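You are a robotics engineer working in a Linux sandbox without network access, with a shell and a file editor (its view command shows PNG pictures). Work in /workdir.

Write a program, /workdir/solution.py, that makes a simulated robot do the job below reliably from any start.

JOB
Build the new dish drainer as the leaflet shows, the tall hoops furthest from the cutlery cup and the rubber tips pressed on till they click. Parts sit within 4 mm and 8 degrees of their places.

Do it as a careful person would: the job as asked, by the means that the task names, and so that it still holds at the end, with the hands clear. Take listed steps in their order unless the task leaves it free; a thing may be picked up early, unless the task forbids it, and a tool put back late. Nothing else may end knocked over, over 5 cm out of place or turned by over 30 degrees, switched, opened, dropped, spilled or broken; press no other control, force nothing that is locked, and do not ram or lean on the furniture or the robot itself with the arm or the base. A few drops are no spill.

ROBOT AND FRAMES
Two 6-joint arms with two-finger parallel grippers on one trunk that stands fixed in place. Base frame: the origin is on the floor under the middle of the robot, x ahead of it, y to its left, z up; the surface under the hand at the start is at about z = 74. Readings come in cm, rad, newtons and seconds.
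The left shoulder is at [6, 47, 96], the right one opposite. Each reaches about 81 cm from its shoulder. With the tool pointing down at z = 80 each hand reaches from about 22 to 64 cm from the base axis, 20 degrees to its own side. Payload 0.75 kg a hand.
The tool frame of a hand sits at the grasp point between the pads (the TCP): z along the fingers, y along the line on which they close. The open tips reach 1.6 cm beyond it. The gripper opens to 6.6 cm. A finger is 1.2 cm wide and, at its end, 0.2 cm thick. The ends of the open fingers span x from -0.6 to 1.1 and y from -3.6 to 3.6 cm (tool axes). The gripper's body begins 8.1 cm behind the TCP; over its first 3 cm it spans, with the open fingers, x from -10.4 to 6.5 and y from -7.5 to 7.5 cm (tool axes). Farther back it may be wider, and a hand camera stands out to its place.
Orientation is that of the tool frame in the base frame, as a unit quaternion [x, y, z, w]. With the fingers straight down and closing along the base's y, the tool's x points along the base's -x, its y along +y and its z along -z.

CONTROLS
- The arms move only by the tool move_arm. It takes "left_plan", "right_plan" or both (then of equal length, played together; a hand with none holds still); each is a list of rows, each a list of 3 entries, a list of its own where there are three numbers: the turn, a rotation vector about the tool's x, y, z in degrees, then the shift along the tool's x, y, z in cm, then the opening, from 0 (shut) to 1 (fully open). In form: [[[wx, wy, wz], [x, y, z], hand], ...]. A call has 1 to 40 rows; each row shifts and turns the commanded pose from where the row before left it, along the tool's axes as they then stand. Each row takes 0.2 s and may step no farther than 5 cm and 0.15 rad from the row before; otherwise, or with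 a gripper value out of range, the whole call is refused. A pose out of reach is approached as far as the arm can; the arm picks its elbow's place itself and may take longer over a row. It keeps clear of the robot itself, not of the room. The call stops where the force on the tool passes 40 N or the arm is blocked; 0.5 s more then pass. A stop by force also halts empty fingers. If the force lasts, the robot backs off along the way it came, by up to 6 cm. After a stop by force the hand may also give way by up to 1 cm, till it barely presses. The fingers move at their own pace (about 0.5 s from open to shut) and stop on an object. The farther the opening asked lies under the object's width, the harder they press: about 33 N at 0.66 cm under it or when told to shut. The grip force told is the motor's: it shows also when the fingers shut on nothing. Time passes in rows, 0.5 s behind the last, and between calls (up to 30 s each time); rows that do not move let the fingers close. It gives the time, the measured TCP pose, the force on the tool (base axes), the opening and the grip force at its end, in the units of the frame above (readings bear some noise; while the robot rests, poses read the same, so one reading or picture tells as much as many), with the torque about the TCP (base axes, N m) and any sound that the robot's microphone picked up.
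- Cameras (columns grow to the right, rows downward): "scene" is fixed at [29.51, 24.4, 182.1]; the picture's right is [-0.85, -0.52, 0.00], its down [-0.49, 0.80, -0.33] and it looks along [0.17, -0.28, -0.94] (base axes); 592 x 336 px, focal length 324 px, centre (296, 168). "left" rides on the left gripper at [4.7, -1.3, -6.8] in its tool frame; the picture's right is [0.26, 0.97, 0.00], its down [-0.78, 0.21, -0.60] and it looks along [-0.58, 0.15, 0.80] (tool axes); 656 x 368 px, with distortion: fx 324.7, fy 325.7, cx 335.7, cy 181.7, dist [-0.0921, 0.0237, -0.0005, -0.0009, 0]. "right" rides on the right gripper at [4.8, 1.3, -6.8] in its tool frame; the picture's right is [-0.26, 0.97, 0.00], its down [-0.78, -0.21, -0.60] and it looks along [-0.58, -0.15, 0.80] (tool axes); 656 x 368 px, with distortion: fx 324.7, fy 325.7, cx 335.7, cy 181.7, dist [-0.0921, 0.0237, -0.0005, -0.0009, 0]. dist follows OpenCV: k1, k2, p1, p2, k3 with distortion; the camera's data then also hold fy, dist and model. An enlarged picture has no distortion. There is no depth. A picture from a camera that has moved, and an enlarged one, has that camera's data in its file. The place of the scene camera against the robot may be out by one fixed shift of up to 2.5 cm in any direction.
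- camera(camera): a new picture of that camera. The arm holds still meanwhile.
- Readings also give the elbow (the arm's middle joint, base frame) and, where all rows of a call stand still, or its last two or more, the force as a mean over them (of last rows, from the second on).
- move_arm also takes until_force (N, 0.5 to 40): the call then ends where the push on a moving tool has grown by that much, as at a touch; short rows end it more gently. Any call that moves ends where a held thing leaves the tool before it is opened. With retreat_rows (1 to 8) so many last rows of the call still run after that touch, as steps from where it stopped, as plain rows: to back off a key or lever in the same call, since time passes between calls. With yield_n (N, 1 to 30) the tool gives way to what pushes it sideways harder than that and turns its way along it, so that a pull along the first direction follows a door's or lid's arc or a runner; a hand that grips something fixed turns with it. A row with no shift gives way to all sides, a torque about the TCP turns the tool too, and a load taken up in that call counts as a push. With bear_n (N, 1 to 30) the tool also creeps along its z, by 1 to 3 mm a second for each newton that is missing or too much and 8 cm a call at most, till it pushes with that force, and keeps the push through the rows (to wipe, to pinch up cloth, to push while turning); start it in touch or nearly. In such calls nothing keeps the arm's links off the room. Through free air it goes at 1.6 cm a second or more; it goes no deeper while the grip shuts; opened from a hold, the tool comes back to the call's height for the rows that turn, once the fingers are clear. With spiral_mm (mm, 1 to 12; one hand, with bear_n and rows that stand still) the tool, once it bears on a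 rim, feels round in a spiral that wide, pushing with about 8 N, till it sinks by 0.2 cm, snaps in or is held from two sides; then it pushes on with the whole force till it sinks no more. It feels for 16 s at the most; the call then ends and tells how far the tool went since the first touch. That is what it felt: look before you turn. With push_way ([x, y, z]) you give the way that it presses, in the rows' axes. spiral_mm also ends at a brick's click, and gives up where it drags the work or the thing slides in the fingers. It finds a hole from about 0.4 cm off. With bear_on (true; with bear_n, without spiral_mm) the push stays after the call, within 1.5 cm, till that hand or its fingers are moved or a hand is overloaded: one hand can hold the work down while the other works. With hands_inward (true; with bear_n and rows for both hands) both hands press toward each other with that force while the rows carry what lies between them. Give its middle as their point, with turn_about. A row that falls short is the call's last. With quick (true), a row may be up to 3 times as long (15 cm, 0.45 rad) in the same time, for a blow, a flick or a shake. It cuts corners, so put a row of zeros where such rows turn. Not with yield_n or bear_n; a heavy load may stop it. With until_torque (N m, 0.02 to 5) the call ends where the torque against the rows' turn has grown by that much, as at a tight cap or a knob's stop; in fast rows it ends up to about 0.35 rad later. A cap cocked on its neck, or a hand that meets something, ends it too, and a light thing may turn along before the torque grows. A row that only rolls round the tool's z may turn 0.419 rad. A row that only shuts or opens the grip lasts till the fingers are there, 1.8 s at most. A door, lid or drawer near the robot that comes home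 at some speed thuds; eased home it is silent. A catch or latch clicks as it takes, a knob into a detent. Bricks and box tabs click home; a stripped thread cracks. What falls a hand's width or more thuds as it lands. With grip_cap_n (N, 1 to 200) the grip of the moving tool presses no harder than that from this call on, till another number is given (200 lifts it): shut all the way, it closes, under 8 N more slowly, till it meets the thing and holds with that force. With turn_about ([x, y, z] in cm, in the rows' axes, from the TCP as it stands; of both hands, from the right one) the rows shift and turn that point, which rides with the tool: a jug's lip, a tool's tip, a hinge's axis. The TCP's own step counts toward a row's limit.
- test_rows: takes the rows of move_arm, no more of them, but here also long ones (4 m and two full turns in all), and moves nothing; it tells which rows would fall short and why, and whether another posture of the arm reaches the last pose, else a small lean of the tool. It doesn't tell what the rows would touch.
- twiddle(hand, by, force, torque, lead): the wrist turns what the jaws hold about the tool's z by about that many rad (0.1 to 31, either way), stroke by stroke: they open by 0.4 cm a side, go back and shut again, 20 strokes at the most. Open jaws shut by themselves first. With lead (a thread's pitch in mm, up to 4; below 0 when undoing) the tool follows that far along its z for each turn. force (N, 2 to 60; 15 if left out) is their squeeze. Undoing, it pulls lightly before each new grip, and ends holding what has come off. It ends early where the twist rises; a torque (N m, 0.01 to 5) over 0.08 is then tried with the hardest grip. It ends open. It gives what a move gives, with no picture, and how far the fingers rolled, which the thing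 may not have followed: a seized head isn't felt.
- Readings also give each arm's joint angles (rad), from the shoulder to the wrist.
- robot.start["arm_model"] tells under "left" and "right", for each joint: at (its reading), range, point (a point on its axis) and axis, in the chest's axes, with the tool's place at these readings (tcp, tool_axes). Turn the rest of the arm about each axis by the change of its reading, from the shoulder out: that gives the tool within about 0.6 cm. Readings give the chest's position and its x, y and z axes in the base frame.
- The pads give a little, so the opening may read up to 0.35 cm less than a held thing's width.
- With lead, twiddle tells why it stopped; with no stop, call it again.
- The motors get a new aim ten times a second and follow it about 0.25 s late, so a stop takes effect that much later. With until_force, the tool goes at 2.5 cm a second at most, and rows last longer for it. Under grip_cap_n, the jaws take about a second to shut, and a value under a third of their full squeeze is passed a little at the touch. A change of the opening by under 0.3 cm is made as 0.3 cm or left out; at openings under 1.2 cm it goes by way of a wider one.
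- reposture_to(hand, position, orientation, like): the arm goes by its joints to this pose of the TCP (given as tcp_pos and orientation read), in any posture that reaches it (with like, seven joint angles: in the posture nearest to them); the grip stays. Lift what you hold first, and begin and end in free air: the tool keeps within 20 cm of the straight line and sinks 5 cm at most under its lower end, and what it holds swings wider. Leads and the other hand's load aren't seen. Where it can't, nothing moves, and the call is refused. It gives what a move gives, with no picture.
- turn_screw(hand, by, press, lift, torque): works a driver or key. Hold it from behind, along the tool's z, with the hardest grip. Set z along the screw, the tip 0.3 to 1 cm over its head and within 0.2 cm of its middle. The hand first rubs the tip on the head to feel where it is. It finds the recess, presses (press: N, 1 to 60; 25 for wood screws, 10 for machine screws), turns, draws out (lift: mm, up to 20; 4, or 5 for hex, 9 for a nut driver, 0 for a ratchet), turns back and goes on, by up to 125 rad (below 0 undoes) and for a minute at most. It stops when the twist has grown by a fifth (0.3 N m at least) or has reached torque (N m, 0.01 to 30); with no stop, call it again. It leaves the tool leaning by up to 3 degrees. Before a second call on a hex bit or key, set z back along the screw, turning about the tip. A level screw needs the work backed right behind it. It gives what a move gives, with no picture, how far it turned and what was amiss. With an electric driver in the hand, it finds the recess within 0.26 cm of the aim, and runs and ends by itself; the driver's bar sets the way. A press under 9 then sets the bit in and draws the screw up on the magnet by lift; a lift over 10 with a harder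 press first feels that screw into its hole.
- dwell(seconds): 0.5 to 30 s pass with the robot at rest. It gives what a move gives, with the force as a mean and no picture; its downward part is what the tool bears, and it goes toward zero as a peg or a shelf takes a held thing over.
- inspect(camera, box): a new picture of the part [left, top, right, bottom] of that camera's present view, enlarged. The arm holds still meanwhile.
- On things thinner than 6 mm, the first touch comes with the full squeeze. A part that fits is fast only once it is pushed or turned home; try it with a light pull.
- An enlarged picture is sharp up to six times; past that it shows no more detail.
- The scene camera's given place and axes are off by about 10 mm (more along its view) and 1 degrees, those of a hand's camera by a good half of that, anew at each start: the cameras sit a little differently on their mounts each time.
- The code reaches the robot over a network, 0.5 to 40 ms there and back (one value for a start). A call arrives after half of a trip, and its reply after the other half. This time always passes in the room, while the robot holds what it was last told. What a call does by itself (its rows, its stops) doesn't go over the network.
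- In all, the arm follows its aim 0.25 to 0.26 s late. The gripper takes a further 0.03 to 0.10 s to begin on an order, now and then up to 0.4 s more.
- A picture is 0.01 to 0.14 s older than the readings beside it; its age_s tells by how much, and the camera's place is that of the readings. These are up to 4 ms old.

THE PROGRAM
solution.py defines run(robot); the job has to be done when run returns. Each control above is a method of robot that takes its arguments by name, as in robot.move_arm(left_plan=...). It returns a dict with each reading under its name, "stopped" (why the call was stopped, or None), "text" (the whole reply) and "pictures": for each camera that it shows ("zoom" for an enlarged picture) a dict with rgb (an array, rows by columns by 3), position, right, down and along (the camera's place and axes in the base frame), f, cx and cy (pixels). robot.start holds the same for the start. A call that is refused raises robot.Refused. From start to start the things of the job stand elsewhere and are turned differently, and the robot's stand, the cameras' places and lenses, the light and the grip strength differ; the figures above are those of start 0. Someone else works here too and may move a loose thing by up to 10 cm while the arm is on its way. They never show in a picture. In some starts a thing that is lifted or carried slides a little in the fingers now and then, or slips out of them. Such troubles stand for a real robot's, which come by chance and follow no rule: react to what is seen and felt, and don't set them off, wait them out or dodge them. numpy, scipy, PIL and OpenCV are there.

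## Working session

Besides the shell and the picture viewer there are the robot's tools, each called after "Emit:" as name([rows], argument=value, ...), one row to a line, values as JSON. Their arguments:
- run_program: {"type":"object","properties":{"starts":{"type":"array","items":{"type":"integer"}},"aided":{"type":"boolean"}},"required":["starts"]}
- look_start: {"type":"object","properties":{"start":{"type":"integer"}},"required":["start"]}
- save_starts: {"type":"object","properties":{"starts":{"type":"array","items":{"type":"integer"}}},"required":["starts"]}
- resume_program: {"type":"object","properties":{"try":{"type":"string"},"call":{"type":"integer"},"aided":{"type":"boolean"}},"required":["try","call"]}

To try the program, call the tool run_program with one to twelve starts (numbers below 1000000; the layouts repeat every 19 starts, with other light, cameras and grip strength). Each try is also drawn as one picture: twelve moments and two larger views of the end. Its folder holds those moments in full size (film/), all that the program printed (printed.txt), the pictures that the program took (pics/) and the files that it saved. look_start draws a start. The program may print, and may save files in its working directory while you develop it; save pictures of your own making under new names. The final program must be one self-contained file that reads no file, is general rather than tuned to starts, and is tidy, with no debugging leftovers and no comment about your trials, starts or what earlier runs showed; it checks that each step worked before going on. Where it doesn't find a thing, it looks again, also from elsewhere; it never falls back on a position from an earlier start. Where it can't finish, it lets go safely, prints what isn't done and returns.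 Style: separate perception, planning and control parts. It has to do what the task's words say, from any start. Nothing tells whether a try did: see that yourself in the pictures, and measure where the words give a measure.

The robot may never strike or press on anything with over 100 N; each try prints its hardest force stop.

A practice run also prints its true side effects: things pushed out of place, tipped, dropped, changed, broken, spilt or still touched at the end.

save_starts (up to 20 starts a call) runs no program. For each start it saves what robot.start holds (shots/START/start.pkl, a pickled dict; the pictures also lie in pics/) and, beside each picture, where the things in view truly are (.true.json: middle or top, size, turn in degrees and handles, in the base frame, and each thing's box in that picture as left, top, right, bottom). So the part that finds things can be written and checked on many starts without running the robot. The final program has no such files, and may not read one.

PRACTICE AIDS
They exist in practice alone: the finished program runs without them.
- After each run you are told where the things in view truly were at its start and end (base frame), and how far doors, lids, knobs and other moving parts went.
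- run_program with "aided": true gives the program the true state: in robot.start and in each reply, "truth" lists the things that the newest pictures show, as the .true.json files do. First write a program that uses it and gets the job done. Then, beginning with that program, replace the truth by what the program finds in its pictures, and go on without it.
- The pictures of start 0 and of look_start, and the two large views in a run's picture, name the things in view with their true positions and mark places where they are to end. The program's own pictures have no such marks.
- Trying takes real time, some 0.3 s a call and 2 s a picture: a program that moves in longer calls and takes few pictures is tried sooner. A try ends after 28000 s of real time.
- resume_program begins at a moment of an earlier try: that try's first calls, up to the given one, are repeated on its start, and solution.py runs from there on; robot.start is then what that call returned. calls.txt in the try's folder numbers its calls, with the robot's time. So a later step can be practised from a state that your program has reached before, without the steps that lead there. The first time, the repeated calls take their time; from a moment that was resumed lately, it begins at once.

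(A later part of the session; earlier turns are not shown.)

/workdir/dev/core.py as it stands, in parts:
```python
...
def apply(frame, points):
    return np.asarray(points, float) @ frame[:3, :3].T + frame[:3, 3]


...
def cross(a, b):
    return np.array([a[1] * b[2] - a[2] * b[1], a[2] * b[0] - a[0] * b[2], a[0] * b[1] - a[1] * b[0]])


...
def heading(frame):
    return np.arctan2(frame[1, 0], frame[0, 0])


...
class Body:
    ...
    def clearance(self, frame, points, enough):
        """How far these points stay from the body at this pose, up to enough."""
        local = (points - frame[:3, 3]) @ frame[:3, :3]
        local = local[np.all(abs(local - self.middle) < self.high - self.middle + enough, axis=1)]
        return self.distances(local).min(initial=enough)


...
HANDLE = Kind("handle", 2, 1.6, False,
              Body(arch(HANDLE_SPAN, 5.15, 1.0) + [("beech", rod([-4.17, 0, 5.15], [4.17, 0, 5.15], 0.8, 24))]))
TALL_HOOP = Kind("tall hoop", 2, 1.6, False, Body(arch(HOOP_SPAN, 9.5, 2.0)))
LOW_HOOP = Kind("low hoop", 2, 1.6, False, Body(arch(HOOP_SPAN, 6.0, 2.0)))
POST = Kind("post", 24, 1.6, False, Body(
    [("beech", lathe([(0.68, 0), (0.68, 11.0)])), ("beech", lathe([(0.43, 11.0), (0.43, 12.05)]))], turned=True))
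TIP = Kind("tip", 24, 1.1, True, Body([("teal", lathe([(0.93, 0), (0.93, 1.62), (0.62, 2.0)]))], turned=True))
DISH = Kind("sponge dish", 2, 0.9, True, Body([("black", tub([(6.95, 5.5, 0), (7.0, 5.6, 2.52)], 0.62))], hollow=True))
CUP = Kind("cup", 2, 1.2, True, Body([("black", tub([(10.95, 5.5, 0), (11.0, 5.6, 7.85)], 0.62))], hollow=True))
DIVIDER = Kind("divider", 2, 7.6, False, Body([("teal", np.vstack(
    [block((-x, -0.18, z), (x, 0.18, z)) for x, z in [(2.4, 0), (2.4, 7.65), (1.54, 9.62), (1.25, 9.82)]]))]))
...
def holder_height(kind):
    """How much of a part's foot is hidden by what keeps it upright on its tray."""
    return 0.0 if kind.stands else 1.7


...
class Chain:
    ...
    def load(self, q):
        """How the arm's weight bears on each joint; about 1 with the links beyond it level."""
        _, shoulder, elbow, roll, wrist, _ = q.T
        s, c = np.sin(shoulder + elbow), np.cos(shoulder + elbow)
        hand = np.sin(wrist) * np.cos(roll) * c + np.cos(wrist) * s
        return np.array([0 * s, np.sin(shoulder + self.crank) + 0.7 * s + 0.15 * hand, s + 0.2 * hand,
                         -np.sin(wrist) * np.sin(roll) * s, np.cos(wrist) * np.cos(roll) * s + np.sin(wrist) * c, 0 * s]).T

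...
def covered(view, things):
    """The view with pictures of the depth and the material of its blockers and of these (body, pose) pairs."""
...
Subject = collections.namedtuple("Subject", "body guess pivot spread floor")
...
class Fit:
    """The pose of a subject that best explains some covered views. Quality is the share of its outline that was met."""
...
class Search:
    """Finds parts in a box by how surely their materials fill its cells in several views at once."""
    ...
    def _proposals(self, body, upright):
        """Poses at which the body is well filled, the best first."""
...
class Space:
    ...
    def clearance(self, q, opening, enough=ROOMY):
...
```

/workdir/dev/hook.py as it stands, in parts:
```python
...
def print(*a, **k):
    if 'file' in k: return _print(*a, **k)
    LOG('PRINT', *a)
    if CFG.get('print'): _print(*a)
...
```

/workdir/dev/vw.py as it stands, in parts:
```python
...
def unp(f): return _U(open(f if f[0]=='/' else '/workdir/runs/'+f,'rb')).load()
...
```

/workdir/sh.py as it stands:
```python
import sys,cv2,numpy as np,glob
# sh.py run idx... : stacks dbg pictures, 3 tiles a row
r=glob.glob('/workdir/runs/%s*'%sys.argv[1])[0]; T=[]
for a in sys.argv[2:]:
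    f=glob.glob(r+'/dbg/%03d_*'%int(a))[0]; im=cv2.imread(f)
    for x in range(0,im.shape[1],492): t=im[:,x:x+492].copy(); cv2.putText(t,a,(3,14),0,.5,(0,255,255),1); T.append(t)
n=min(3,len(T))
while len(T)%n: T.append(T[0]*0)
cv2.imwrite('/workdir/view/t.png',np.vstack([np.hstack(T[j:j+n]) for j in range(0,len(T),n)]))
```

```bash
cd /workdir; cat > dev/drift.py <<'EOF'
import sys,glob,pickle,numpy as np
np.set_printoptions(precision=1,suppress=True,linewidth=200)
R=[]
for r in sorted(sum([glob.glob('/workdir/runs/%s*/moves.pkl'%a) for a in sys.argv[1:] if a[0]!='-'],[])):
    M=pickle.load(open(r,'rb'))
    for i in range(4,len(M)):
        if M[i-1][2]==0.6 and M[i][2]==0 and M[i][1]==1 and (M[i][10]@(M[i][4]-M[i][3]))[2]<-0.5:
            a,b=M[i-1],M[i]; J=b[10]
            e=(J@(b[6]-b[4]))[:3]; ea=(a[10]@(a[6]-a[4]))[:3]
            rad=np.array([J[1,0],-J[0,0],0]); reach=np.linalg.norm(rad); rad/=reach*np.sign(rad[0]); tan=np.cross([0,0,1],rad)
            R.append((reach,e@rad,e@tan,e[2],ea@rad,ea@tan,*(1000*(b[6]-b[4])),*(b[7]-a[7])))
            if '-v' in sys.argv and reach>55: print('%.0f %5.2f %5.2f %5.2f'%R[-1][:4],1000*(b[4]-b[3]),1000*(b[6]-b[4]),a[7],b[7])
R=np.array(R); np.set_printoptions(precision=2)
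for lo,hi in ((0,45),(45,52),(52,58),(58,80)):
    k=(R[:,0]>lo)&(R[:,0]<=hi)
    for name,kk in (('free',k&(R[:,3]<.12)),('held',k&(R[:,3]>=.12))):
        if kk.sum(): print(lo,hi,name,kk.sum(),'mean',R[kk,1:6].mean(0),'sd',R[kk,1:6].std(0),'dq',R[kk,6:12].mean(0).round(1),R[kk,6:12].std(0).round(1))
EOF
python3 dev/drift.py 031; python3 dev/drift.py 031_start26 -v | tail -32 | head -24
```

```text
0 45 free 2 mean [ 0.04 -0.01 -0.    0.07 -0.01] sd [0.07 0.   0.1  0.02 0.02] dq [ 0.8 -1.8  3.  -1.3 -5.9  2.2] [0.9 0.  4.1 2.2 3.7 2.5]
0 45 held 1 mean [ 0.07 -0.03  0.13  0.03 -0.  ] sd [0. 0. 0. 0. 0.] dq [ 0.6  1.6 -7.6 -0.1  8.7  2.1] [0. 0. 0. 0. 0. 0.]
45 52 free 11 mean [ 0.01  0.    0.01 -0.01  0.01] sd [0.05 0.07 0.13 0.04 0.02] dq [ 0.3 -0.7  0.8 -0.5 -1.3 -0.2] [1.1 2.7 2.7 1.6 3.5 2.4]
45 52 held 12 mean [ 0.07 -0.01  0.28 -0.   -0.  ] sd [0.05 0.05 0.14 0.03 0.04] dq [-0.3 -5.  -1.3  0.8  1.9 -0.8] [0.8 3.5 3.  2.  5.3 3. ]
52 58 free 29 mean [ 0.   -0.01 -0.01 -0.   -0.01] sd [0.07 0.06 0.09 0.05 0.04] dq [ 0.2  0.3  0.2 -1.  -0.4  0.6] [0.9 3.2 5.4 2.4 4.9 2.8]
52 58 held 28 mean [ 0.09 -0.03  0.31 -0.02 -0.01] sd [0.07 0.06 0.15 0.04 0.04] dq [ 0.3 -4.4 -2.  -1.7  1.1  1.9] [1.2 3.4 5.2 4.2 4.8 4. ]
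58 80 free 38 mean [-0.02 -0.   -0.04  0.01 -0.01] sd [0.07 0.06 0.13 0.05 0.03] dq [-0.3 -0.5  2.4 -0.8 -1.8  0.5] [0.6 3.5 6.2 3.2 6.1 4.2]
58 80 held 51 mean [ 0.11 -0.01  0.38 -0.01  0.  ] sd [0.09 0.07 0.19 0.04 0.04] dq [ 0.  -4.6 -1.7 -1.3 -1.3  0.4] [1.1 3.5 5.7 4.5 4.9 5.1]
57  0.22  0.08  0.82 [ -0.1  16.6   2.2 -10.7 -13.5  17.2] [  4.9 -12.2  -2.  -15.4   5.    6.9] [-0.4  1.  -0.1 -1.  -0.9  1. ] [-0.1  1.   1.  -1.  -1.   1. ]
57  0.15 -0.08  0.45 [  0.1   5.6  19.9   1.1 -27.3  -4. ] [  0.2  -0.3 -14.5   3.4  10.6  -1. ] [ 0.2  1.  -1.  -1.  -0.5  0.8] [ 0.   1.   1.   0.7 -1.  -1. ]
58  0.04  0.00  0.09 [  0.   11.    8.7  -0.7 -16.1   5.5] [-0.1 -3.8  4.3 -1.  -4.5  0.6] [-0.2  1.   1.  -1.  -1.   1. ] [ 0.   1.   1.  -0.4 -1.   1. ]
60 -0.05 -0.02  0.31 [ -0.9  12.6   6.8  -0.8 -19.6   3.9] [ 0.6 -3.3 -4.7  0.5 11.  -0.6] [-0.6  1.   1.   1.  -1.  -1. ] [-0.6  1.   1.  -0.5 -1.   1. ]
62 -0.02 -0.02 -0.35 [ -0.    3.3  24.8  -2.1 -32.3   5. ] [ -0.1  -0.1  12.2   0.4 -14.8   3.5] [-0.4  1.  -1.  -0.5  1.   0.3] [-0.  1.  1. -1. -1.  1.]
62  0.07  0.01  0.35 [  0.2  10.9   8.8  -1.8 -16.7   5.3] [-0.4 -5.1 -1.   0.7  1.1 -2.9] [ 1.   1.   1.   0.4 -1.   1. ] [ 0.1  1.   1.  -1.  -1.   1. ]
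66 -0.02  0.04 -0.00 [  0.   14.3   4.3  14.6 -13.5 -22. ] [-1.3  0.1 -0.2  2.4  2.3 -2.6] [ 0.1  0.9  1.   1.  -1.  -1. ] [ 0.  1.  1.  1. -1. -1.]
63  0.16  0.29  0.34 [ -0.   14.6   6.1  16.7 -13.4 -24.1] [ -4.8  -3.7  -0.6   7.6  -3.  -13.5] [ 0.2  1.  -1.  -1.  -0.6  0.6] [-0.  1.  1.  1. -1. -1.]
72  0.04 -0.08  0.09 [  0.2   9.4  11.7   1.8 -20.7  -4.1] [-0.1 -2.5  4.  -4.4 -6.9 -3.3] [ 0.  -0.1  1.  -1.  -1.   1. ] [ 0.1  1.   1.   1.  -1.  -1. ]
66  0.22 -0.03  0.67 [  0.4  11.7  10.   -0.2 -17.   -4.8] [-0.1 -7.3 -2.8  1.4 -6.3 -9. ] [ 0.2  1.   1.   1.  -1.   1. ] [ 0.3  1.   1.  -0.1 -1.  -1. ]
63  0.19 -0.06  0.45 [ -0.1   6.7  19.    1.  -29.2   1.7] [  0.6   0.1 -13.6   1.    6.1  -1. ] [-0.2  0.6  1.   1.  -1.  -1. ] [-0.1  1.   1.   0.7 -1.   1. ]
72  0.09 -0.06  0.50 [  0.5  13.4   1.8 -15.  -12.9  15.1] [-0.6 -6.3  0.8 -6.3 -4.6  6.1] [ 0.6  0.5  1.   0.7  0.8 -1. ] [ 0.3  1.   1.  -1.  -1.   1. ]
60  0.04 -0.04  0.13 [  0.4  13.8   3.5   2.8 -13.1 -10.4] [-0.3 -3.   1.7 -1.  -2.   1.7] [ 0.2  1.   1.   1.  -1.   1. ] [ 0.3  1.   1.   1.  -1.  -1. ]
61  0.12 -0.08  0.09 [  0.   14.4   3.1   3.5 -18.4  -4.1] [-0.2 -3.1  3.8 -1.9 -9.3  0.1] [-0.1  1.  -0.8 -1.  -0.2 -0.4] [ 0.  1.  1.  1. -1. -1.]
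61  0.03 -0.01  0.19 [  0.2  12.6   6.1   1.5 -20.9  -0.7] [ 0.3 -2.2 -2.3 -1.9  3.  -1.3] [-0.1  1.  -0.2 -1.   1.  -0.9] [ 0.1  1.   1.   1.  -1.  -0.5]
62  0.20 -0.04  0.26 [ -0.1  10.1  10.9   1.8 -21.9  -2.5] [-0.4 -3.9  0.3  1.  -7.3 -0.1] [-0.3  1.  -1.  -1.   1.  -0. ] [-0.1  1.   1.   1.  -1.  -1. ]
62  0.16 -0.01  0.15 [ -0.4  16.   -2.    0.8 -10.7  -4.2] [  0.1   4.5 -13.9  -0.6   5.4   2.5] [-0.1 -1.   1.  -0.2 -1.   0.2] [-0.2  1.  -1.   0.6 -1.  -1. ]
62  0.17 -0.04  0.22 [  0.    3.7  23.8  -2.1 -32.5  -2.9] [ 0.1 -3.6  0.2 -0.9 -6.  -7.8] [ 0.3  1.  -1.   1.   1.  -0.7] [ 0.  1.  1. -1. -1. -1.]
62  0.14  0.04  0.67 [ -0.3  11.2   8.5  -1.6 -22.   -2. ] [  0.7 -11.6   1.4   0.2   0.6   1.7] [-0.2  0.8  1.   1.  -1.   0.5] [-0.2  1.   1.  -1.  -1.  -1. ]
61 -0.20  0.01 -0.24 [ -0.3   4.7  19.7   0.4 -15.5  -2. ] [-0.2 -0.7  9.1  0.2 -0.5 -1.1] [-0.1  0.3 -1.   0.2  1.   1. ] [-0.2  1.   1.   0.3 -1.  -1. ]
56  0.11  0.01  0.32 [ -0.   10.1  11.7   0.6 -23.1   1.5] [-0.9 -7.3  3.2  3.6 -5.4  7.2] [ 0.5 -0.9 -0.6 -0.9 -1.   1. ] [-0.   1.   1.   0.4 -1.   1. ]
56  0.05 -0.04  0.17 [  0.    8.6  14.5   0.8 -20.4   0. ] [ 0.2 -3.8  1.2 -2.3 -2.   0.5] [-0.4 -1.   1.  -1.  -1.  -0.2] [ 0.   1.   1.   0.5 -1.   0. ]
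55  0.08 -0.05  0.49 [  0.2  11.6   9.   -0.6 -22.6   1.4] [  0.  -10.6   3.3  -2.8  -2.4   5.2] [ 0.1 -0.3  1.  -1.  -1.   0.4] [ 0.1  1.   1.  -0.4 -1.   0.9]
56  0.17 -0.06  0.42 [ -0.2  12.    9.1   0.3 -22.7   6.1] [-0.4 -6.5 -1.3 -2.8 -2.3  6.6] [-0.1 -0.3 -0.1 -1.  -1.   1. ] [-0.2  1.   1.   0.2 -1.   1. ]
```

```bash
cd /workdir; for r in runs/031_*; do echo $r | cut -c10-; grep -h "SEATED \(cup\|sponge\)\|> insert \(cup\|sponge\)" $r/log.txt | sed 's/  */ /g; s/.*seat \(cup\|sponge dish\) \(.*\) c.*/\2/; s/.*SEATED \(cup\|sponge dish\)/ => /; s/turn.*/|/' | tr '\n' ' '; echo; done; grep -h "SEATED post" runs/031_start2[68]/log.txt | cut -c12-70
```

```text
start19
r(-1.9,2.7,2.5 p0 l0  =>  [0.05 0.12 0.46] lean 8.6 | r(-2.0,2.6,2.5 p9 l0  =>  [ 0.14 0.02 -0. ] lean 0.2 | r(1.7,-0.0,6.9 p0 l0  =>  [-0.04 0.07 0.15] lean 0.1 |  =>  [0.02 0.05 0.14] lean 0.2 |  =>  [ 0.11 -0.11 -0.24] lean 0.6 |  =>  [-0.03 -0. 0. ] lean 0.5 | 
start20
r(3.3,0.2,2.6 p14 l0  =>  [0.1 0.01 0.04] lean 0.6 | r(-0.0,0.0,7.0 p0 l0 r(0.0,-0.1,6.8 p1 l0 r(0.0,0.0,7.4 p5 l0  =>  [ 0.01 -0.03 0.07] lean 0.3 |  =>  [ 0.01 -0.06 0.14] lean 0.3 |  =>  [ 0.1 0.03 -0.18] lean 0.8 |  =>  [-0.03 -0.06 -0.03] lean 0.4 | 
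start21
r(3.3,1.5,2.5 p0 l0  =>  [0.35 0.03 0.43] lean 6.2 | r(3.3,1.5,2.4 p0 l0  =>  [-0.01 0.01 -0. ] lean 0.3 | r(-0.1,-0.0,7.0 p0 l0 r(-0.1,-0.3,7.3 p1 l1  =>  [ 0.24 -0.08 0.59] lean 6.9 | r(1.6,-0.1,7.1 p14 l0 r(1.9,0.1,6.9 p14 l2 r(1.8,0.1,6.9 p10 l1  =>  [-0.06 0.02 0.09] lean 0.2 |  =>  [-0.06 0.04 0.12] lean 0.3 |  =>  [ 0.02 -0.06 -0.21] lean 0.8 |  =>  [ 0.04 -0.01 -0.04] lean 0.5 | 
start22
r(-1.8,2.6,2.5 p0 l0  =>  [-0.01 0.17 0.56] lean 8.0 | r(-2.0,2.7,2.5 p9 l0  =>  [-0.01 0.1 0.05] lean 0.3 | r(-0.1,-0.0,6.9 p0 l0  =>  [0.03 0.06 0.14] lean 0.5 |  =>  [0.04 0.06 0.12] lean 0.3 |  =>  [ 0.01 0.11 -0.14] lean 1.2 |  =>  [-0.06 0.03 -0.05] lean 0.0 | 
start25
r(3.2,0.2,2.5 p9 l0  =>  [-0.08 0.07 0.03] lean 1.1 | r(0.1,0.0,6.9 p0 l0  =>  [-0.03 0.03 0.63] lean 5.7 | r(0.0,0.1,6.8 p14 l0 r(0.1,-0.1,6.9 p15 l0  =>  [0.11 0.02 0.08] lean 0.2 |  =>  [0.05 0.05 0.17] lean 0.3 |  =>  [-0.01 0.05 -0.18] lean 0.8 |  =>  [-0.01 -0.03 -0.04] lean 0.3 | 
start26
r(3.2,0.0,2.5 p15 l0 r(3.6,0.2,2.7 p15 l0  =>  [0.25 0.02 0.56] lean 6.0 | r(3.4,0.3,2.5 p9 l0  =>  [0.22 0.02 0.37] lean 4.9 | r(3.3,-1.2,2.4 p14 l0 r(3.3,-1.4,2.6 p14 l1 r(3.2,-1.5,2.8 p11 l1  =>  [ 0.21 -0.05 0.48] lean 4.3 | r(3.4,-1.3,2.5 p10 l0 r(3.3,-1.2,2.5 p9 l0  =>  [ 0.09 0.01 -0.02] lean 0.3 | r(0.0,0.0,6.9 p0 l0 r(-0.2,0.3,7.2 p1 l0 r(-0.1,0.2,7.1 p1 l0  =>  [-0.08 0.05 0.69] lean 6.2 | r(-0.2,-0.0,6.9 p15 l0 r(-0.4,-0.0,7.3 p15 l0  =>  [-0.05 0. 0.05] lean 0.2 |  =>  [0.01 0.05 0.08] lean 0.4 |  =>  [ 0.07 0.05 -0.28] lean 1.2 |  =>  [-0.03 0.08 -0.13] lean 0.3 | 
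start27
r(3.4,1.5,2.5 p0 l0  =>  [0.08 0.03 0.04] lean 0.9 | r(0.1,-0.0,7.0 p0 l0  =>  [0.02 0.06 0.11] lean 0.3 |  =>  [0.05 0.02 0.07] lean 0.6 |  =>  [ 0.09 0.05 -0.14] lean 1.1 |  =>  [0.05 0.07 0.04] lean 0.6 | 
start28
r(3.4,-0.0,2.5 p0 l0  =>  [ 0.41 -0.03 0.38] lean 5.5 | r(-1.9,2.8,2.6 p10 l0  =>  [ 0.11 0.01 -0.03] lean 0.5 | r(0.0,0.0,7.0 p0 l0 r(0.1,0.1,7.1 p1 l1  =>  [ 0.1 -0.09 0.06] lean 0.2 |  =>  [ 0.06 -0.07 0.05] lean 0.3 | 
SEATED post [ 0.07 -0.01  0.07] lean 0.1 
SEATED post [0.05 0.05 0.  ] lean 0.1 
SEATED post [0.11 0.05 0.07] lean 0.2 
SEATED post [ 0.07 -0.02  0.04] lean 0.2 
SEATED post [0.06 0.04 0.04] lean 0.3 
SEATED post [0.04 0.02 0.04] lean 0.2 
 SEATED post [ 0.15  0.03 -0.24] lean 0.4 
 SEATED post [ 0.16  0.   -0.25] lean 0.1 
 SEATED post [ 0.07  0.02 -0.11] lean 0.1 
SEATED post [ 0.05 -0.05 -0.04] lean 0.3 
SEATED post [ 0.09 -0.02  0.03] lean 0.3 
SEATED post [ 0.04 -0.03 -0.02] lean 0.3 
SEATED post [ 0.04 -0.08 -0.06] lean 0.3 
SEATED post [ 0.03 -0.01  0.01] lean 0.2 
SEATED post [ 0.04 -0.06 -0.01] lean 0.3 
 SEATED post [ 0.04 -0.02 -0.47] lean 0.6 
 SEATED post [ 0.02 -0.05 -0.19] lean 0.7 
 SEATED post [ 0.04 -0.05  0.08] lean 0.2 
```

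```bash
cd /workdir; python3 - <<'EOF'
import cv2,glob,numpy as np
fs=sorted(glob.glob('runs/031_start2[16]/dbg/*feet*'))[:9]
print([f[14:] for f in fs])
T=[cv2.resize(cv2.imread(f),(492,276)) for f in fs]
cv2.imwrite('view/t.png',np.vstack([np.hstack(T[j:j+3]) for j in range(0,9,3)]))
EOF
```

```text
['21/dbg/082_feet.jpg', '21/dbg/092_feet.jpg', '21/dbg/096_feet.jpg', '26/dbg/081_feet.jpg', '26/dbg/093_feet.jpg', '26/dbg/097_feet.jpg', '26/dbg/105_feet.jpg', '26/dbg/113_feet.jpg', '26/dbg/117_feet.jpg']
```

View /workdir/view/t.png

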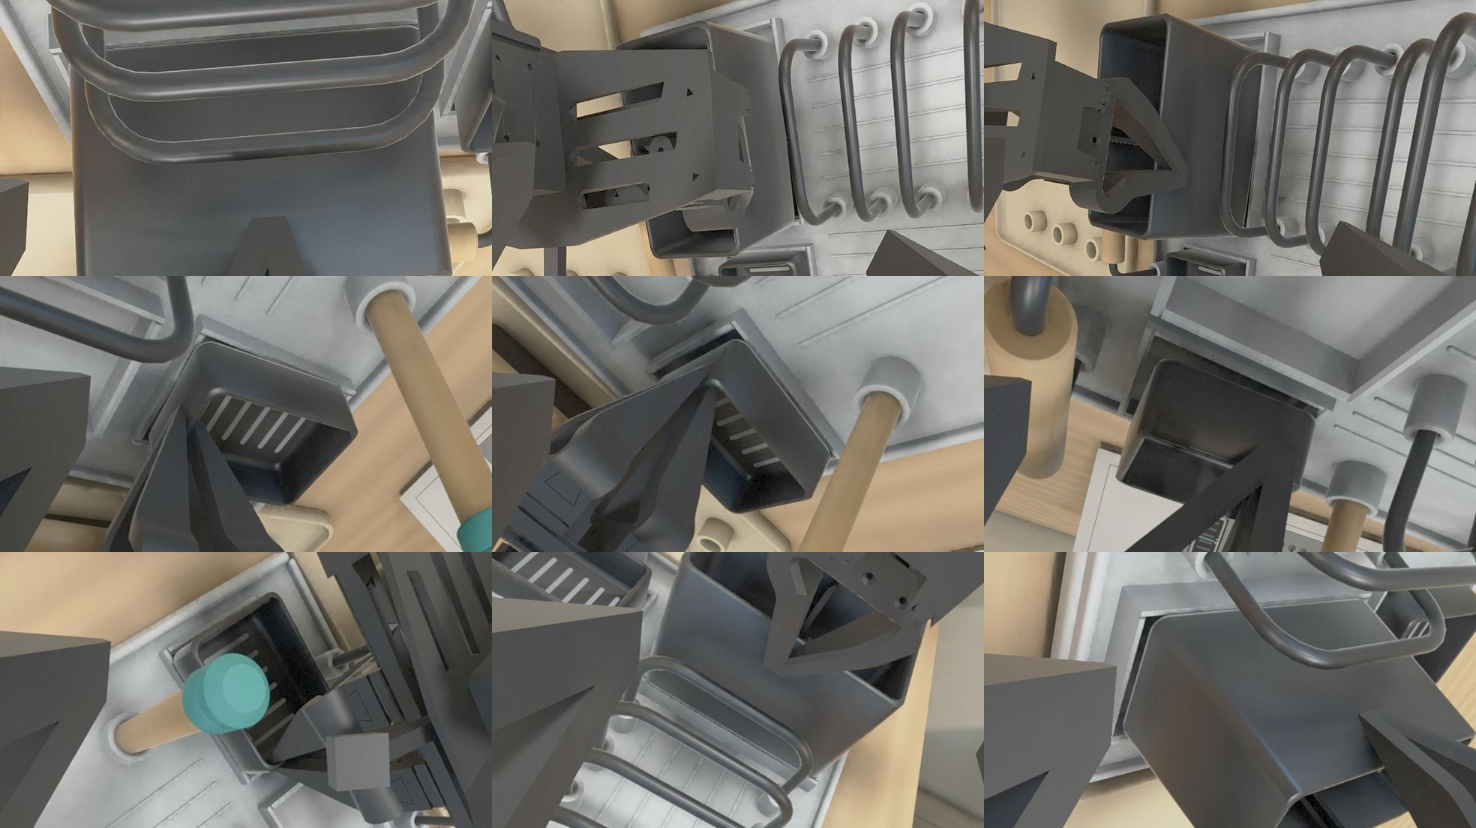

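```bash
cd /workdir; sed -n '4,$p' src/46_search.py; cat dev/vw.py | head -30; python3 sh.py 031_start19 1
```

```text
def spread_out(places, scores, count, cell=2.0, most=20):
    """Indices of the best scores, with no more than most of them from one cell of space."""
    order = np.argsort(-scores)
    cells = np.floor(places[order] / cell) @ [1, 1e3, 1e6]
    grouped = np.argsort(cells, kind="stable")
    ranks = np.arange(len(cells)) - np.searchsorted(cells[grouped], cells[grouped])
    return order[np.sort(grouped[ranks < most])[:count]]


class Search:
    """Finds parts in a box by how surely their materials fill its cells in several views at once."""

    CELL = 0.35
    CONTRAST = {"black": 1.0, "beech": 0.5, "teal": 0.7}

    def __init__(self, views, low, high, table):
        self.views, self.low, self.table = views, np.asarray(low, float), table
        self.random = np.random.default_rng(0)
        cells = np.stack(np.meshgrid(*map(np.arange, low, high, [self.CELL] * 3), indexing="ij"), axis=-1)
        self.pixels = [view.project(cells).astype(np.float32) for view in views]
        self.scales = [view.focal[0] / np.linalg.norm(cells.mean(axis=(0, 1, 2)) - view.pose[:3, 3]) for view in views]

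    def _filling(self, material, width):
        """From 0 to 1 for each cell: how surely it lies in a thing of this material that is no wider than width."""
        sums = 0
        for view, pixels, scale in zip(self.views, self.pixels, self.scales):
            hidden = (view.cover[..., 1] >= 0) & (view.cover[..., 1] != MATERIALS.index("deck"))
            free = 1 - cv2.dilate(hidden.astype(np.uint8), np.ones((5, 5))).astype(np.float32)
            free[[0, -1]] = free[:, [0, -1]] = 0
            tone = cv2.GaussianBlur(view.tone(material), (0, 0), 0.8)
            rise = cv2.morphologyEx(tone, cv2.MORPH_TOPHAT, np.ones((int(width * scale) | 1,) * 2))
            sums = sums + sample(np.dstack([np.clip(rise / self.CONTRAST[material] * 1.5 - 0.5, 0, 1) * free, free]), pixels)
        return sums[..., 0] / (sums[..., 1] + 0.7)

    def _scores(self, fillings, body, turns, places):
        total = 0
        for material, points in body.core.items():
            cells = ((points @ turns.swapaxes(1, 2) + (places - self.low)[:, None]) / self.CELL + 1.5).astype(int)
            filling = fillings[material]
            total = total + filling.take(np.ravel_multi_index(cells.T, filling.shape, mode="clip")).sum(axis=0)
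        return total / sum(map(len, body.core.values()))

    def _proposals(self, body, upright):
        """Poses at which the body is well filled, the best first."""
        width = 3.0 * np.sort(body.high - body.low)[0] + 1.5 if len(body.pieces) > 1 else 1.8 * np.median(body.high - body.low)
        fillings = {material: np.pad(self._filling(material, width), 1) for material in body.core}
        material, points = max(body.core.items(), key=lambda item: len(item[1]))
        seeds = (np.argwhere(fillings[material] > 0.4) - 1) * self.CELL + self.low
        if not len(seeds):
            return []
        random, count = self.random, 60000
        turns = Rotation.from_rotvec(np.outer(random.uniform(-np.pi, np.pi, count), Z))
        if not upright:
            rests = Rotation.from_rotvec(np.array([0 * X, X, -X, Y, -Y, 2 * X]) * np.pi / 2)[random.integers(6, size=count)]
            turns = turns * Rotation.from_rotvec(random.normal(size=(count, 3)) * random.uniform(0, 0.8, (count, 1)) ** 2) * rests
        turns = turns.as_matrix()
        places = random.choice(seeds, count) - np.einsum("nij,nj->ni", turns, random.choice(points, count))
        free = np.array([0, 0, 1, 1, 1, 0] if upright else [1] * 6)
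        if upright:
            places[:, 2] = self.table + TRAY_FLOOR
        scores = self._scores(fillings, body, turns, places)
        best = spread_out(places + turns @ body.middle, scores, 600)
        turns, places, scores = turns[best], places[best], scores[best]
        for size in np.geomspace(0.6, 0.1, 60):
            steps = random.normal(size=(len(best), 6)) * free * np.repeat([0.2, 1], 3) * size
            new_turns = Rotation.from_rotvec(steps[:, :3]).as_matrix() @ turns
            new_places = places + steps[:, 3:] + (turns - new_turns) @ body.middle
            new_scores = self._scores(fillings, body, new_turns, new_places)
            better = new_scores > scores
            turns[better], places[better], scores[better] = new_turns[better], new_places[better], new_scores[better]
        middles, chosen = places + turns @ body.middle, []
        for k in np.argsort(-scores):
            near = np.linalg.norm(middles[chosen] - middles[k], axis=1) < 1.5
            if scores[k] > 0.3 and not np.any(near & (turns[chosen, :, 2] @ turns[k, :, 2] > 0.8)):
                chosen.append(k)
        return [pose(turns[k], places[k]) for k in chosen]

    def stand(self, points, around, things):
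        """The level pose near around at which these points are best filled with black, apart from known things."""
        for view in self.views:
            covered(view, things)
        reach, best = round(12 / self.CELL), (-np.inf, around)
        filling = np.pad(self._filling("black", 3.0), [(2 * reach, 2 * reach)] * 2 + [(0, 0)])
        for turn in np.radians(np.arange(-30, 31)):
            frame = around @ pose(rot_z(turn))
            cells = ((apply(frame, points) - self.low) / self.CELL + 0.5).astype(int) + [reach, reach, 0]
            scores = sum(filling[x:x + 2 * reach + 1, y:y + 2 * reach + 1, z] for x, y, z in cells)
            if scores.max() > best[0]:
                cell = np.unravel_index(scores.argmax(), scores.shape)
                best = (scores.max(), shifted(frame, np.r_[np.subtract(cell, reach) * self.CELL, 0]))
        return best[1]

    def find(self, kind, most, things, upright):
        """The poses of up to so many parts of this kind, apart from these known (body, pose) pairs."""
        for view in self.views:
            covered(view, things)
        body, fits, found = kind.body, [], []
        for guess in self._proposals(body, upright)[:2 * most + (6 if upright else 20)]:
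            if upright:
                subject = Subject(body, guess, guess, (0.03, 0.03, 0.08, 0.4, 0.4, 0.1), guess[2, 3] + holder_height(kind))
            else:
                subject = Subject(body, guess, guess @ pose(None, body.middle), (min(1 / body.size, 0.3),) * 3 + (0.4,) * 3, 0)
            fits.append(Fit(self.views, subject))
        for fit in sorted(fits, key=lambda fit: -fit.quality - 0.05 * body.hollow * fit.pose[2, 2]):
            core = apply(fit.pose, np.vstack(list(body.core.values())))
            free = all(other.clearance(frame, core, 1.0) > 0 for other, frame in things + [(body, f) for f in found])
            if fit.quality > 0.4 and fit.doubt < 0.4 and free:
                found.append(fit.pose)
        return found[:most]
import sys,pickle; sys.path.insert(0,'/workdir/dev')
from core import *
np.set_printoptions(precision=2,suppress=True,linewidth=200)
def load(run):
    d=pickle.load(open(f'/workdir/runs/{run}/data.pkl','rb'))
    for it in d['items']: it['view'].gray=it['view'].rgb.astype(np.float32).mean(2)
    return d
def sheet(ims,n=2,sc=1,out='/workdir/view/t.png',labels=None,gamma=1):
    o=[]
    for k,im in enumerate(ims):
        im=np.ascontiguousarray(im[:,:,::-1]) if im.ndim==3 else cv2.cvtColor(im.astype(np.uint8),cv2.COLOR_GRAY2BGR)
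        if gamma!=1: im=(255*(im/255.)**gamma).astype(np.uint8)
        if sc!=1: im=cv2.resize(im,None,fx=sc,fy=sc,interpolation=cv2.INTER_AREA if sc<1 else cv2.INTER_CUBIC)
        cv2.putText(im,str(labels[k] if labels else k),(3,14),0,.5,(0,255,255),1); o.append(im)
    h=max(i.shape[0] for i in o); w=max(i.shape[1] for i in o)
    o=[cv2.copyMakeBorder(i,0,h-i.shape[0],0,w-i.shape[1],0) for i in o]
    while len(o)%n: o.append(np.zeros_like(o[0]))
    cv2.imwrite(out,np.vstack([np.hstack(o[j:j+n]) for j in range(0,len(o),n)]))
def ortho(v,F,a,b,step=.02,grid=1):
    """resample the x-y plane of frame F; x right, y up; ticks each grid cm"""
    xs,ys=np.meshgrid(np.arange(a[0],a[1],step),np.arange(b[1],b[0],-step))
    im=sample(v.rgb,v.project(apply(F,np.stack([xs,ys,0*xs],-1)))).copy()
    for x in np.arange(np.ceil(a[0]/grid)*grid,a[1],grid):
        c=int(round((x-a[0])/step)); cv2.putText(im,'%g'%x,(c-6,im.shape[0]-4),0,.35,(255,0,0),1)
        for y in np.arange(np.ceil(b[0]/grid)*grid,b[1],grid):
            r=int(round((b[1]-y)/step)); cv2.drawMarker(im,(c,r),(255,0,0),0,3)
    for y in np.arange(np.ceil(b[0]/grid)*grid,b[1],grid): cv2.putText(im,'%g'%y,(1,int((b[1]-y)/step)+3),0,.35,(255,0,0),1)
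    return im
def hit(v,px,z=None,plane=None):
    d=v.pose[:3,:3]@np.r_[(np.array(px)-v.centre)/v.focal,1]; o=v.pose[:3,3]
```

View /workdir/view/t.png

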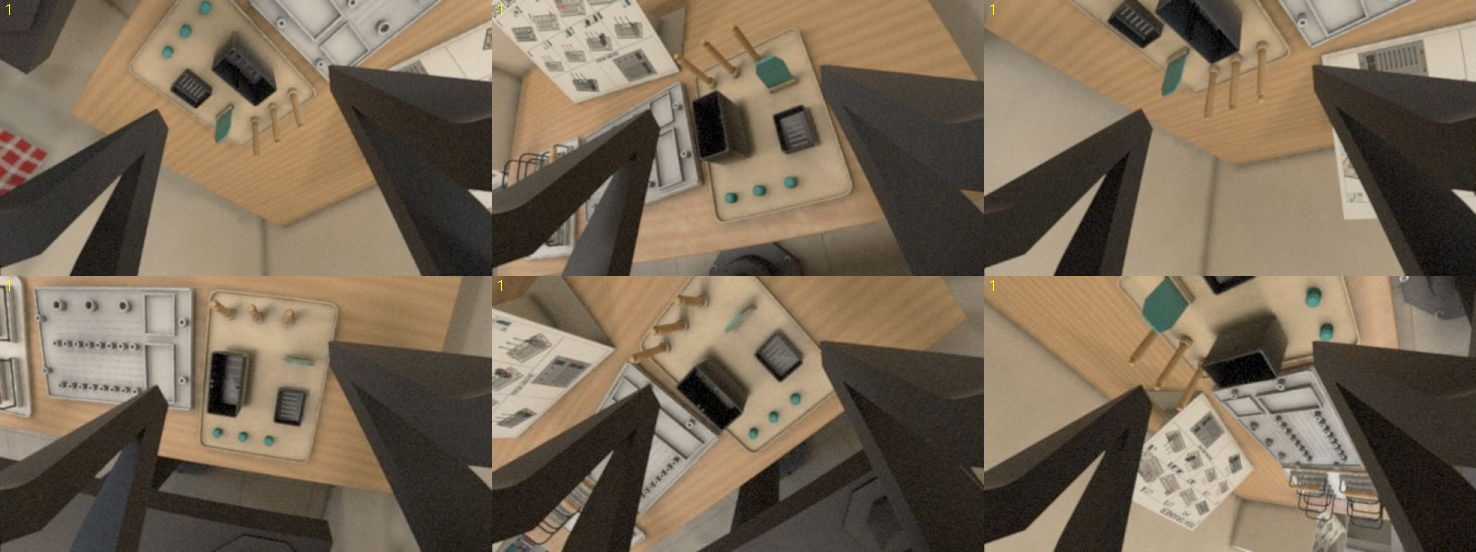

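```bash
cd /workdir/dev; sed -n '30,$p' vw.py | grep -A8 "def unp"; cat > se.py <<'EOF'
from vw import *
import glob
for f in sys.argv[1:]:
    views,low,name,things=unp(f); kind={k.name:k for k in (CUP,DISH,DIVIDER,POST,TIP,HANDLE,TALL_HOOP,LOW_HOOP)}[name]
    s=Search(views,low,low+[42,36,14],low[2])
    for v in views: covered(v,things)
    P=s._proposals(kind.body,True); print(f,name,len(P),[len(c) for c in kind.body.core.values()])
    for g in P[:4]:
        fit=Fit(views,Subject(kind.body,g,g,(0.03,0.03,0.08,0.4,0.4,0.1),g[2,3]+holder_height(kind)))
        core=apply(fit.pose,np.vstack(list(kind.body.core.values())))
        print('  ',g[:3,3],'%.0f'%np.degrees(heading(g)),'q%.2f d%.2f n%d'%(fit.quality,fit.doubt,fit.count),fit.step,all(o.clearance(fr,core,1.)>0 for o,fr in things))
EOF
python3 se.py 031_start19/search_001.pkl 031_start19/search_002.pkl 031_start25/search_001.pkl 031_start20/search_001.pkl 031_start22/search_001.pkl 031_start27/search_001.pkl;  grep -h "find " ../runs/031_start{19,25,20,22,27}/log.txt | grep "^ 1[01][0-9] .*\(cup\|dish\)" | cut -c1-120
```

```text
def unp(f): return _U(open(f if f[0]=='/' else '/workdir/runs/'+f,'rb')).load()
def why(space,q,opening):
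    """which term limits the clearance"""
    things=space.arm.shape(q,opening)
    if space.carried: things.append((space.carried[0],things[-1][1]@space.carried[1]))
    placed=[apply(f,b.corners) for b,f in things]; out={}
    out['self']=things[1][0].distances(apply(inverse(things[1][1]),placed[3])).min()
    ac=np.vstack(placed[1:])[:,1]; out['wall']=min(ac.min()-space.walls[0],space.walls[1]-ac.max())
    for k,(p,e) in enumerate(zip(placed,space.EXTRA)):
031_start19/search_001.pkl divider 3 [48]
   [ 50.82 -47.6   74.4 ] 93 q0.28 d0.09 n390 [ 0.    0.01 -0.    0.09  0.08 -0.04] True
   [ 51.43 -48.97  74.4 ] 111 q0.13 d0.20 n396 [-0.    0.03 -0.07  1.01  0.38 -0.  ] True
   [ 52.08 -50.7   74.4 ] -57 q0.03 d0.22 n352 [ 0.    0.    0.03  0.09 -0.31 -0.  ] True
031_start19/search_002.pkl tip 6 [12]
   [ 33.79 -39.4   74.4 ] -166 q0.55 d0.06 n184 [ 0.    0.    0.   -0.   -0.23 -0.06] True
   [ 33.66 -33.89  74.4 ] -116 q0.39 d0.08 n170 [ 0.   -0.    0.   -0.18  0.03 -0.05] True
   [ 34.14 -44.62  74.4 ] -24 q0.50 d0.07 n150 [ 0.   -0.   -0.   -0.26 -0.18 -0.05] True
   [ 51.75 -48.82  74.4 ] 57 q0.05 d0.10 n332 [ 0.    0.   -0.    0.33 -0.28  0.01] True
031_start25/search_001.pkl divider 7 [48]
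   [ 55.47 -37.93  74.38] -91 q0.34 d0.09 n390 [ 0.01 -0.    0.03  0.12 -0.11 -0.02] True
   [ 55.38 -39.55  74.38] 77 q0.38 d0.10 n393 [-0.01  0.03  0.2   1.07  0.33 -0.04] True
   [ 38.57 -29.44  74.38] 97 q0.11 d0.21 n357 [-0.    0.    0.08  0.18 -0.07 -0.  ] True
   [ 75.45 -19.35  74.38] 93 q0.00 d0.51 n193 [ 0.    0.    0.    0.05 -0.01 -0.  ] True
031_start20/search_001.pkl cup 12 [48]
   [ 52.73 -26.82  74.42] 7 q0.85 d0.04 n653 [ 0.01  0.   -0.12 -0.37  0.19 -0.08] True
   [ 53.57 -25.56  74.42] 158 q0.25 d0.09 n759 [-0.02  0.02 -0.03  0.41  0.55  0.02] True
   [ 51.8  -25.19  74.42] -140 q0.16 d0.09 n696 [-0.01 -0.   -0.05  0.24  0.29 -0.02] True
   [ 51.08 -26.61  74.42] 73 q0.10 d0.13 n702 [-0.01  0.02 -0.07  0.93 -0.03 -0.01] True
031_start22/search_001.pkl cup 16 [48]
   [ 40.02 -32.11  74.42] 20 q0.32 d0.11 n662 [ 0.01 -0.01 -0.17 -0.18  0.45 -0.04] True
   [ 39.53 -30.31  74.42] -167 q0.71 d0.04 n693 [-0.01  0.02 -0.22  0.    0.94 -0.04] True
   [ 38.48 -32.22  74.42] -28 q0.15 d0.08 n901 [-0.   -0.    0.01  0.28  0.53  0.05] True
   [ 41.09 -29.93  74.42] 157 q0.29 d0.09 n660 [-0.01  0.01  0.11  0.88  0.67 -0.05] True
031_start27/search_001.pkl cup 15 [48]
   [ 46.21 -29.95  74.44] -149 q0.29 d0.08 n655 [ 0.   -0.01 -0.13 -0.05  0.96 -0.03] True
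   [ 46.73 -31.49  74.44] 24 q0.26 d0.08 n692 [-0.01  0.   -0.01  0.32  0.61 -0.02] True
   [ 44.81 -30.64  74.44] 87 q0.08 d0.15 n706 [-0.02  0.    0.08  0.13  0.87  0.01] True
   [ 43.3  -30.2   74.44] -76 q0.11 d0.14 n876 [-0.02  0.   -0.09  0.29  0.35  0.  ] True
 108  218   find cup 1 of 1 [45.24 -35.61 74.29 h1 l0.5] 
 108  218   find sponge dish 1 of 1 [41.79 -47.67 74.24 h-179 l0.7] 
 106  218   find cup 1 of 1 [49.92 -26.08 74.32 h-0 l0.5] 
 106  218   find sponge dish 1 of 1 [46.34 -38.10 74.26 h-0 l0.5] 
 102  216   find cup 0 of 1 001_find
 102  216   find sponge dish 1 of 1 [48.72 -38.70 74.25 h179 l0.7] 
 114  253   find cup 1 of 1 [52.34 -26.69 74.31 h-1 l0.1] 
 105  238   find cup 0 of 1 001_find
 105  238   find sponge dish 1 of 1 [36.10 -43.27 74.33 h-180 l1.2] 
 117  260   find cup 1 of 1 [39.75 -31.21 74.32 h-180 l0.8] 
 111  237   find cup 0 of 1 001_find
 111  237   find sponge dish 1 of 1 [43.67 -42.31 74.29 h4 l0.3] 
```

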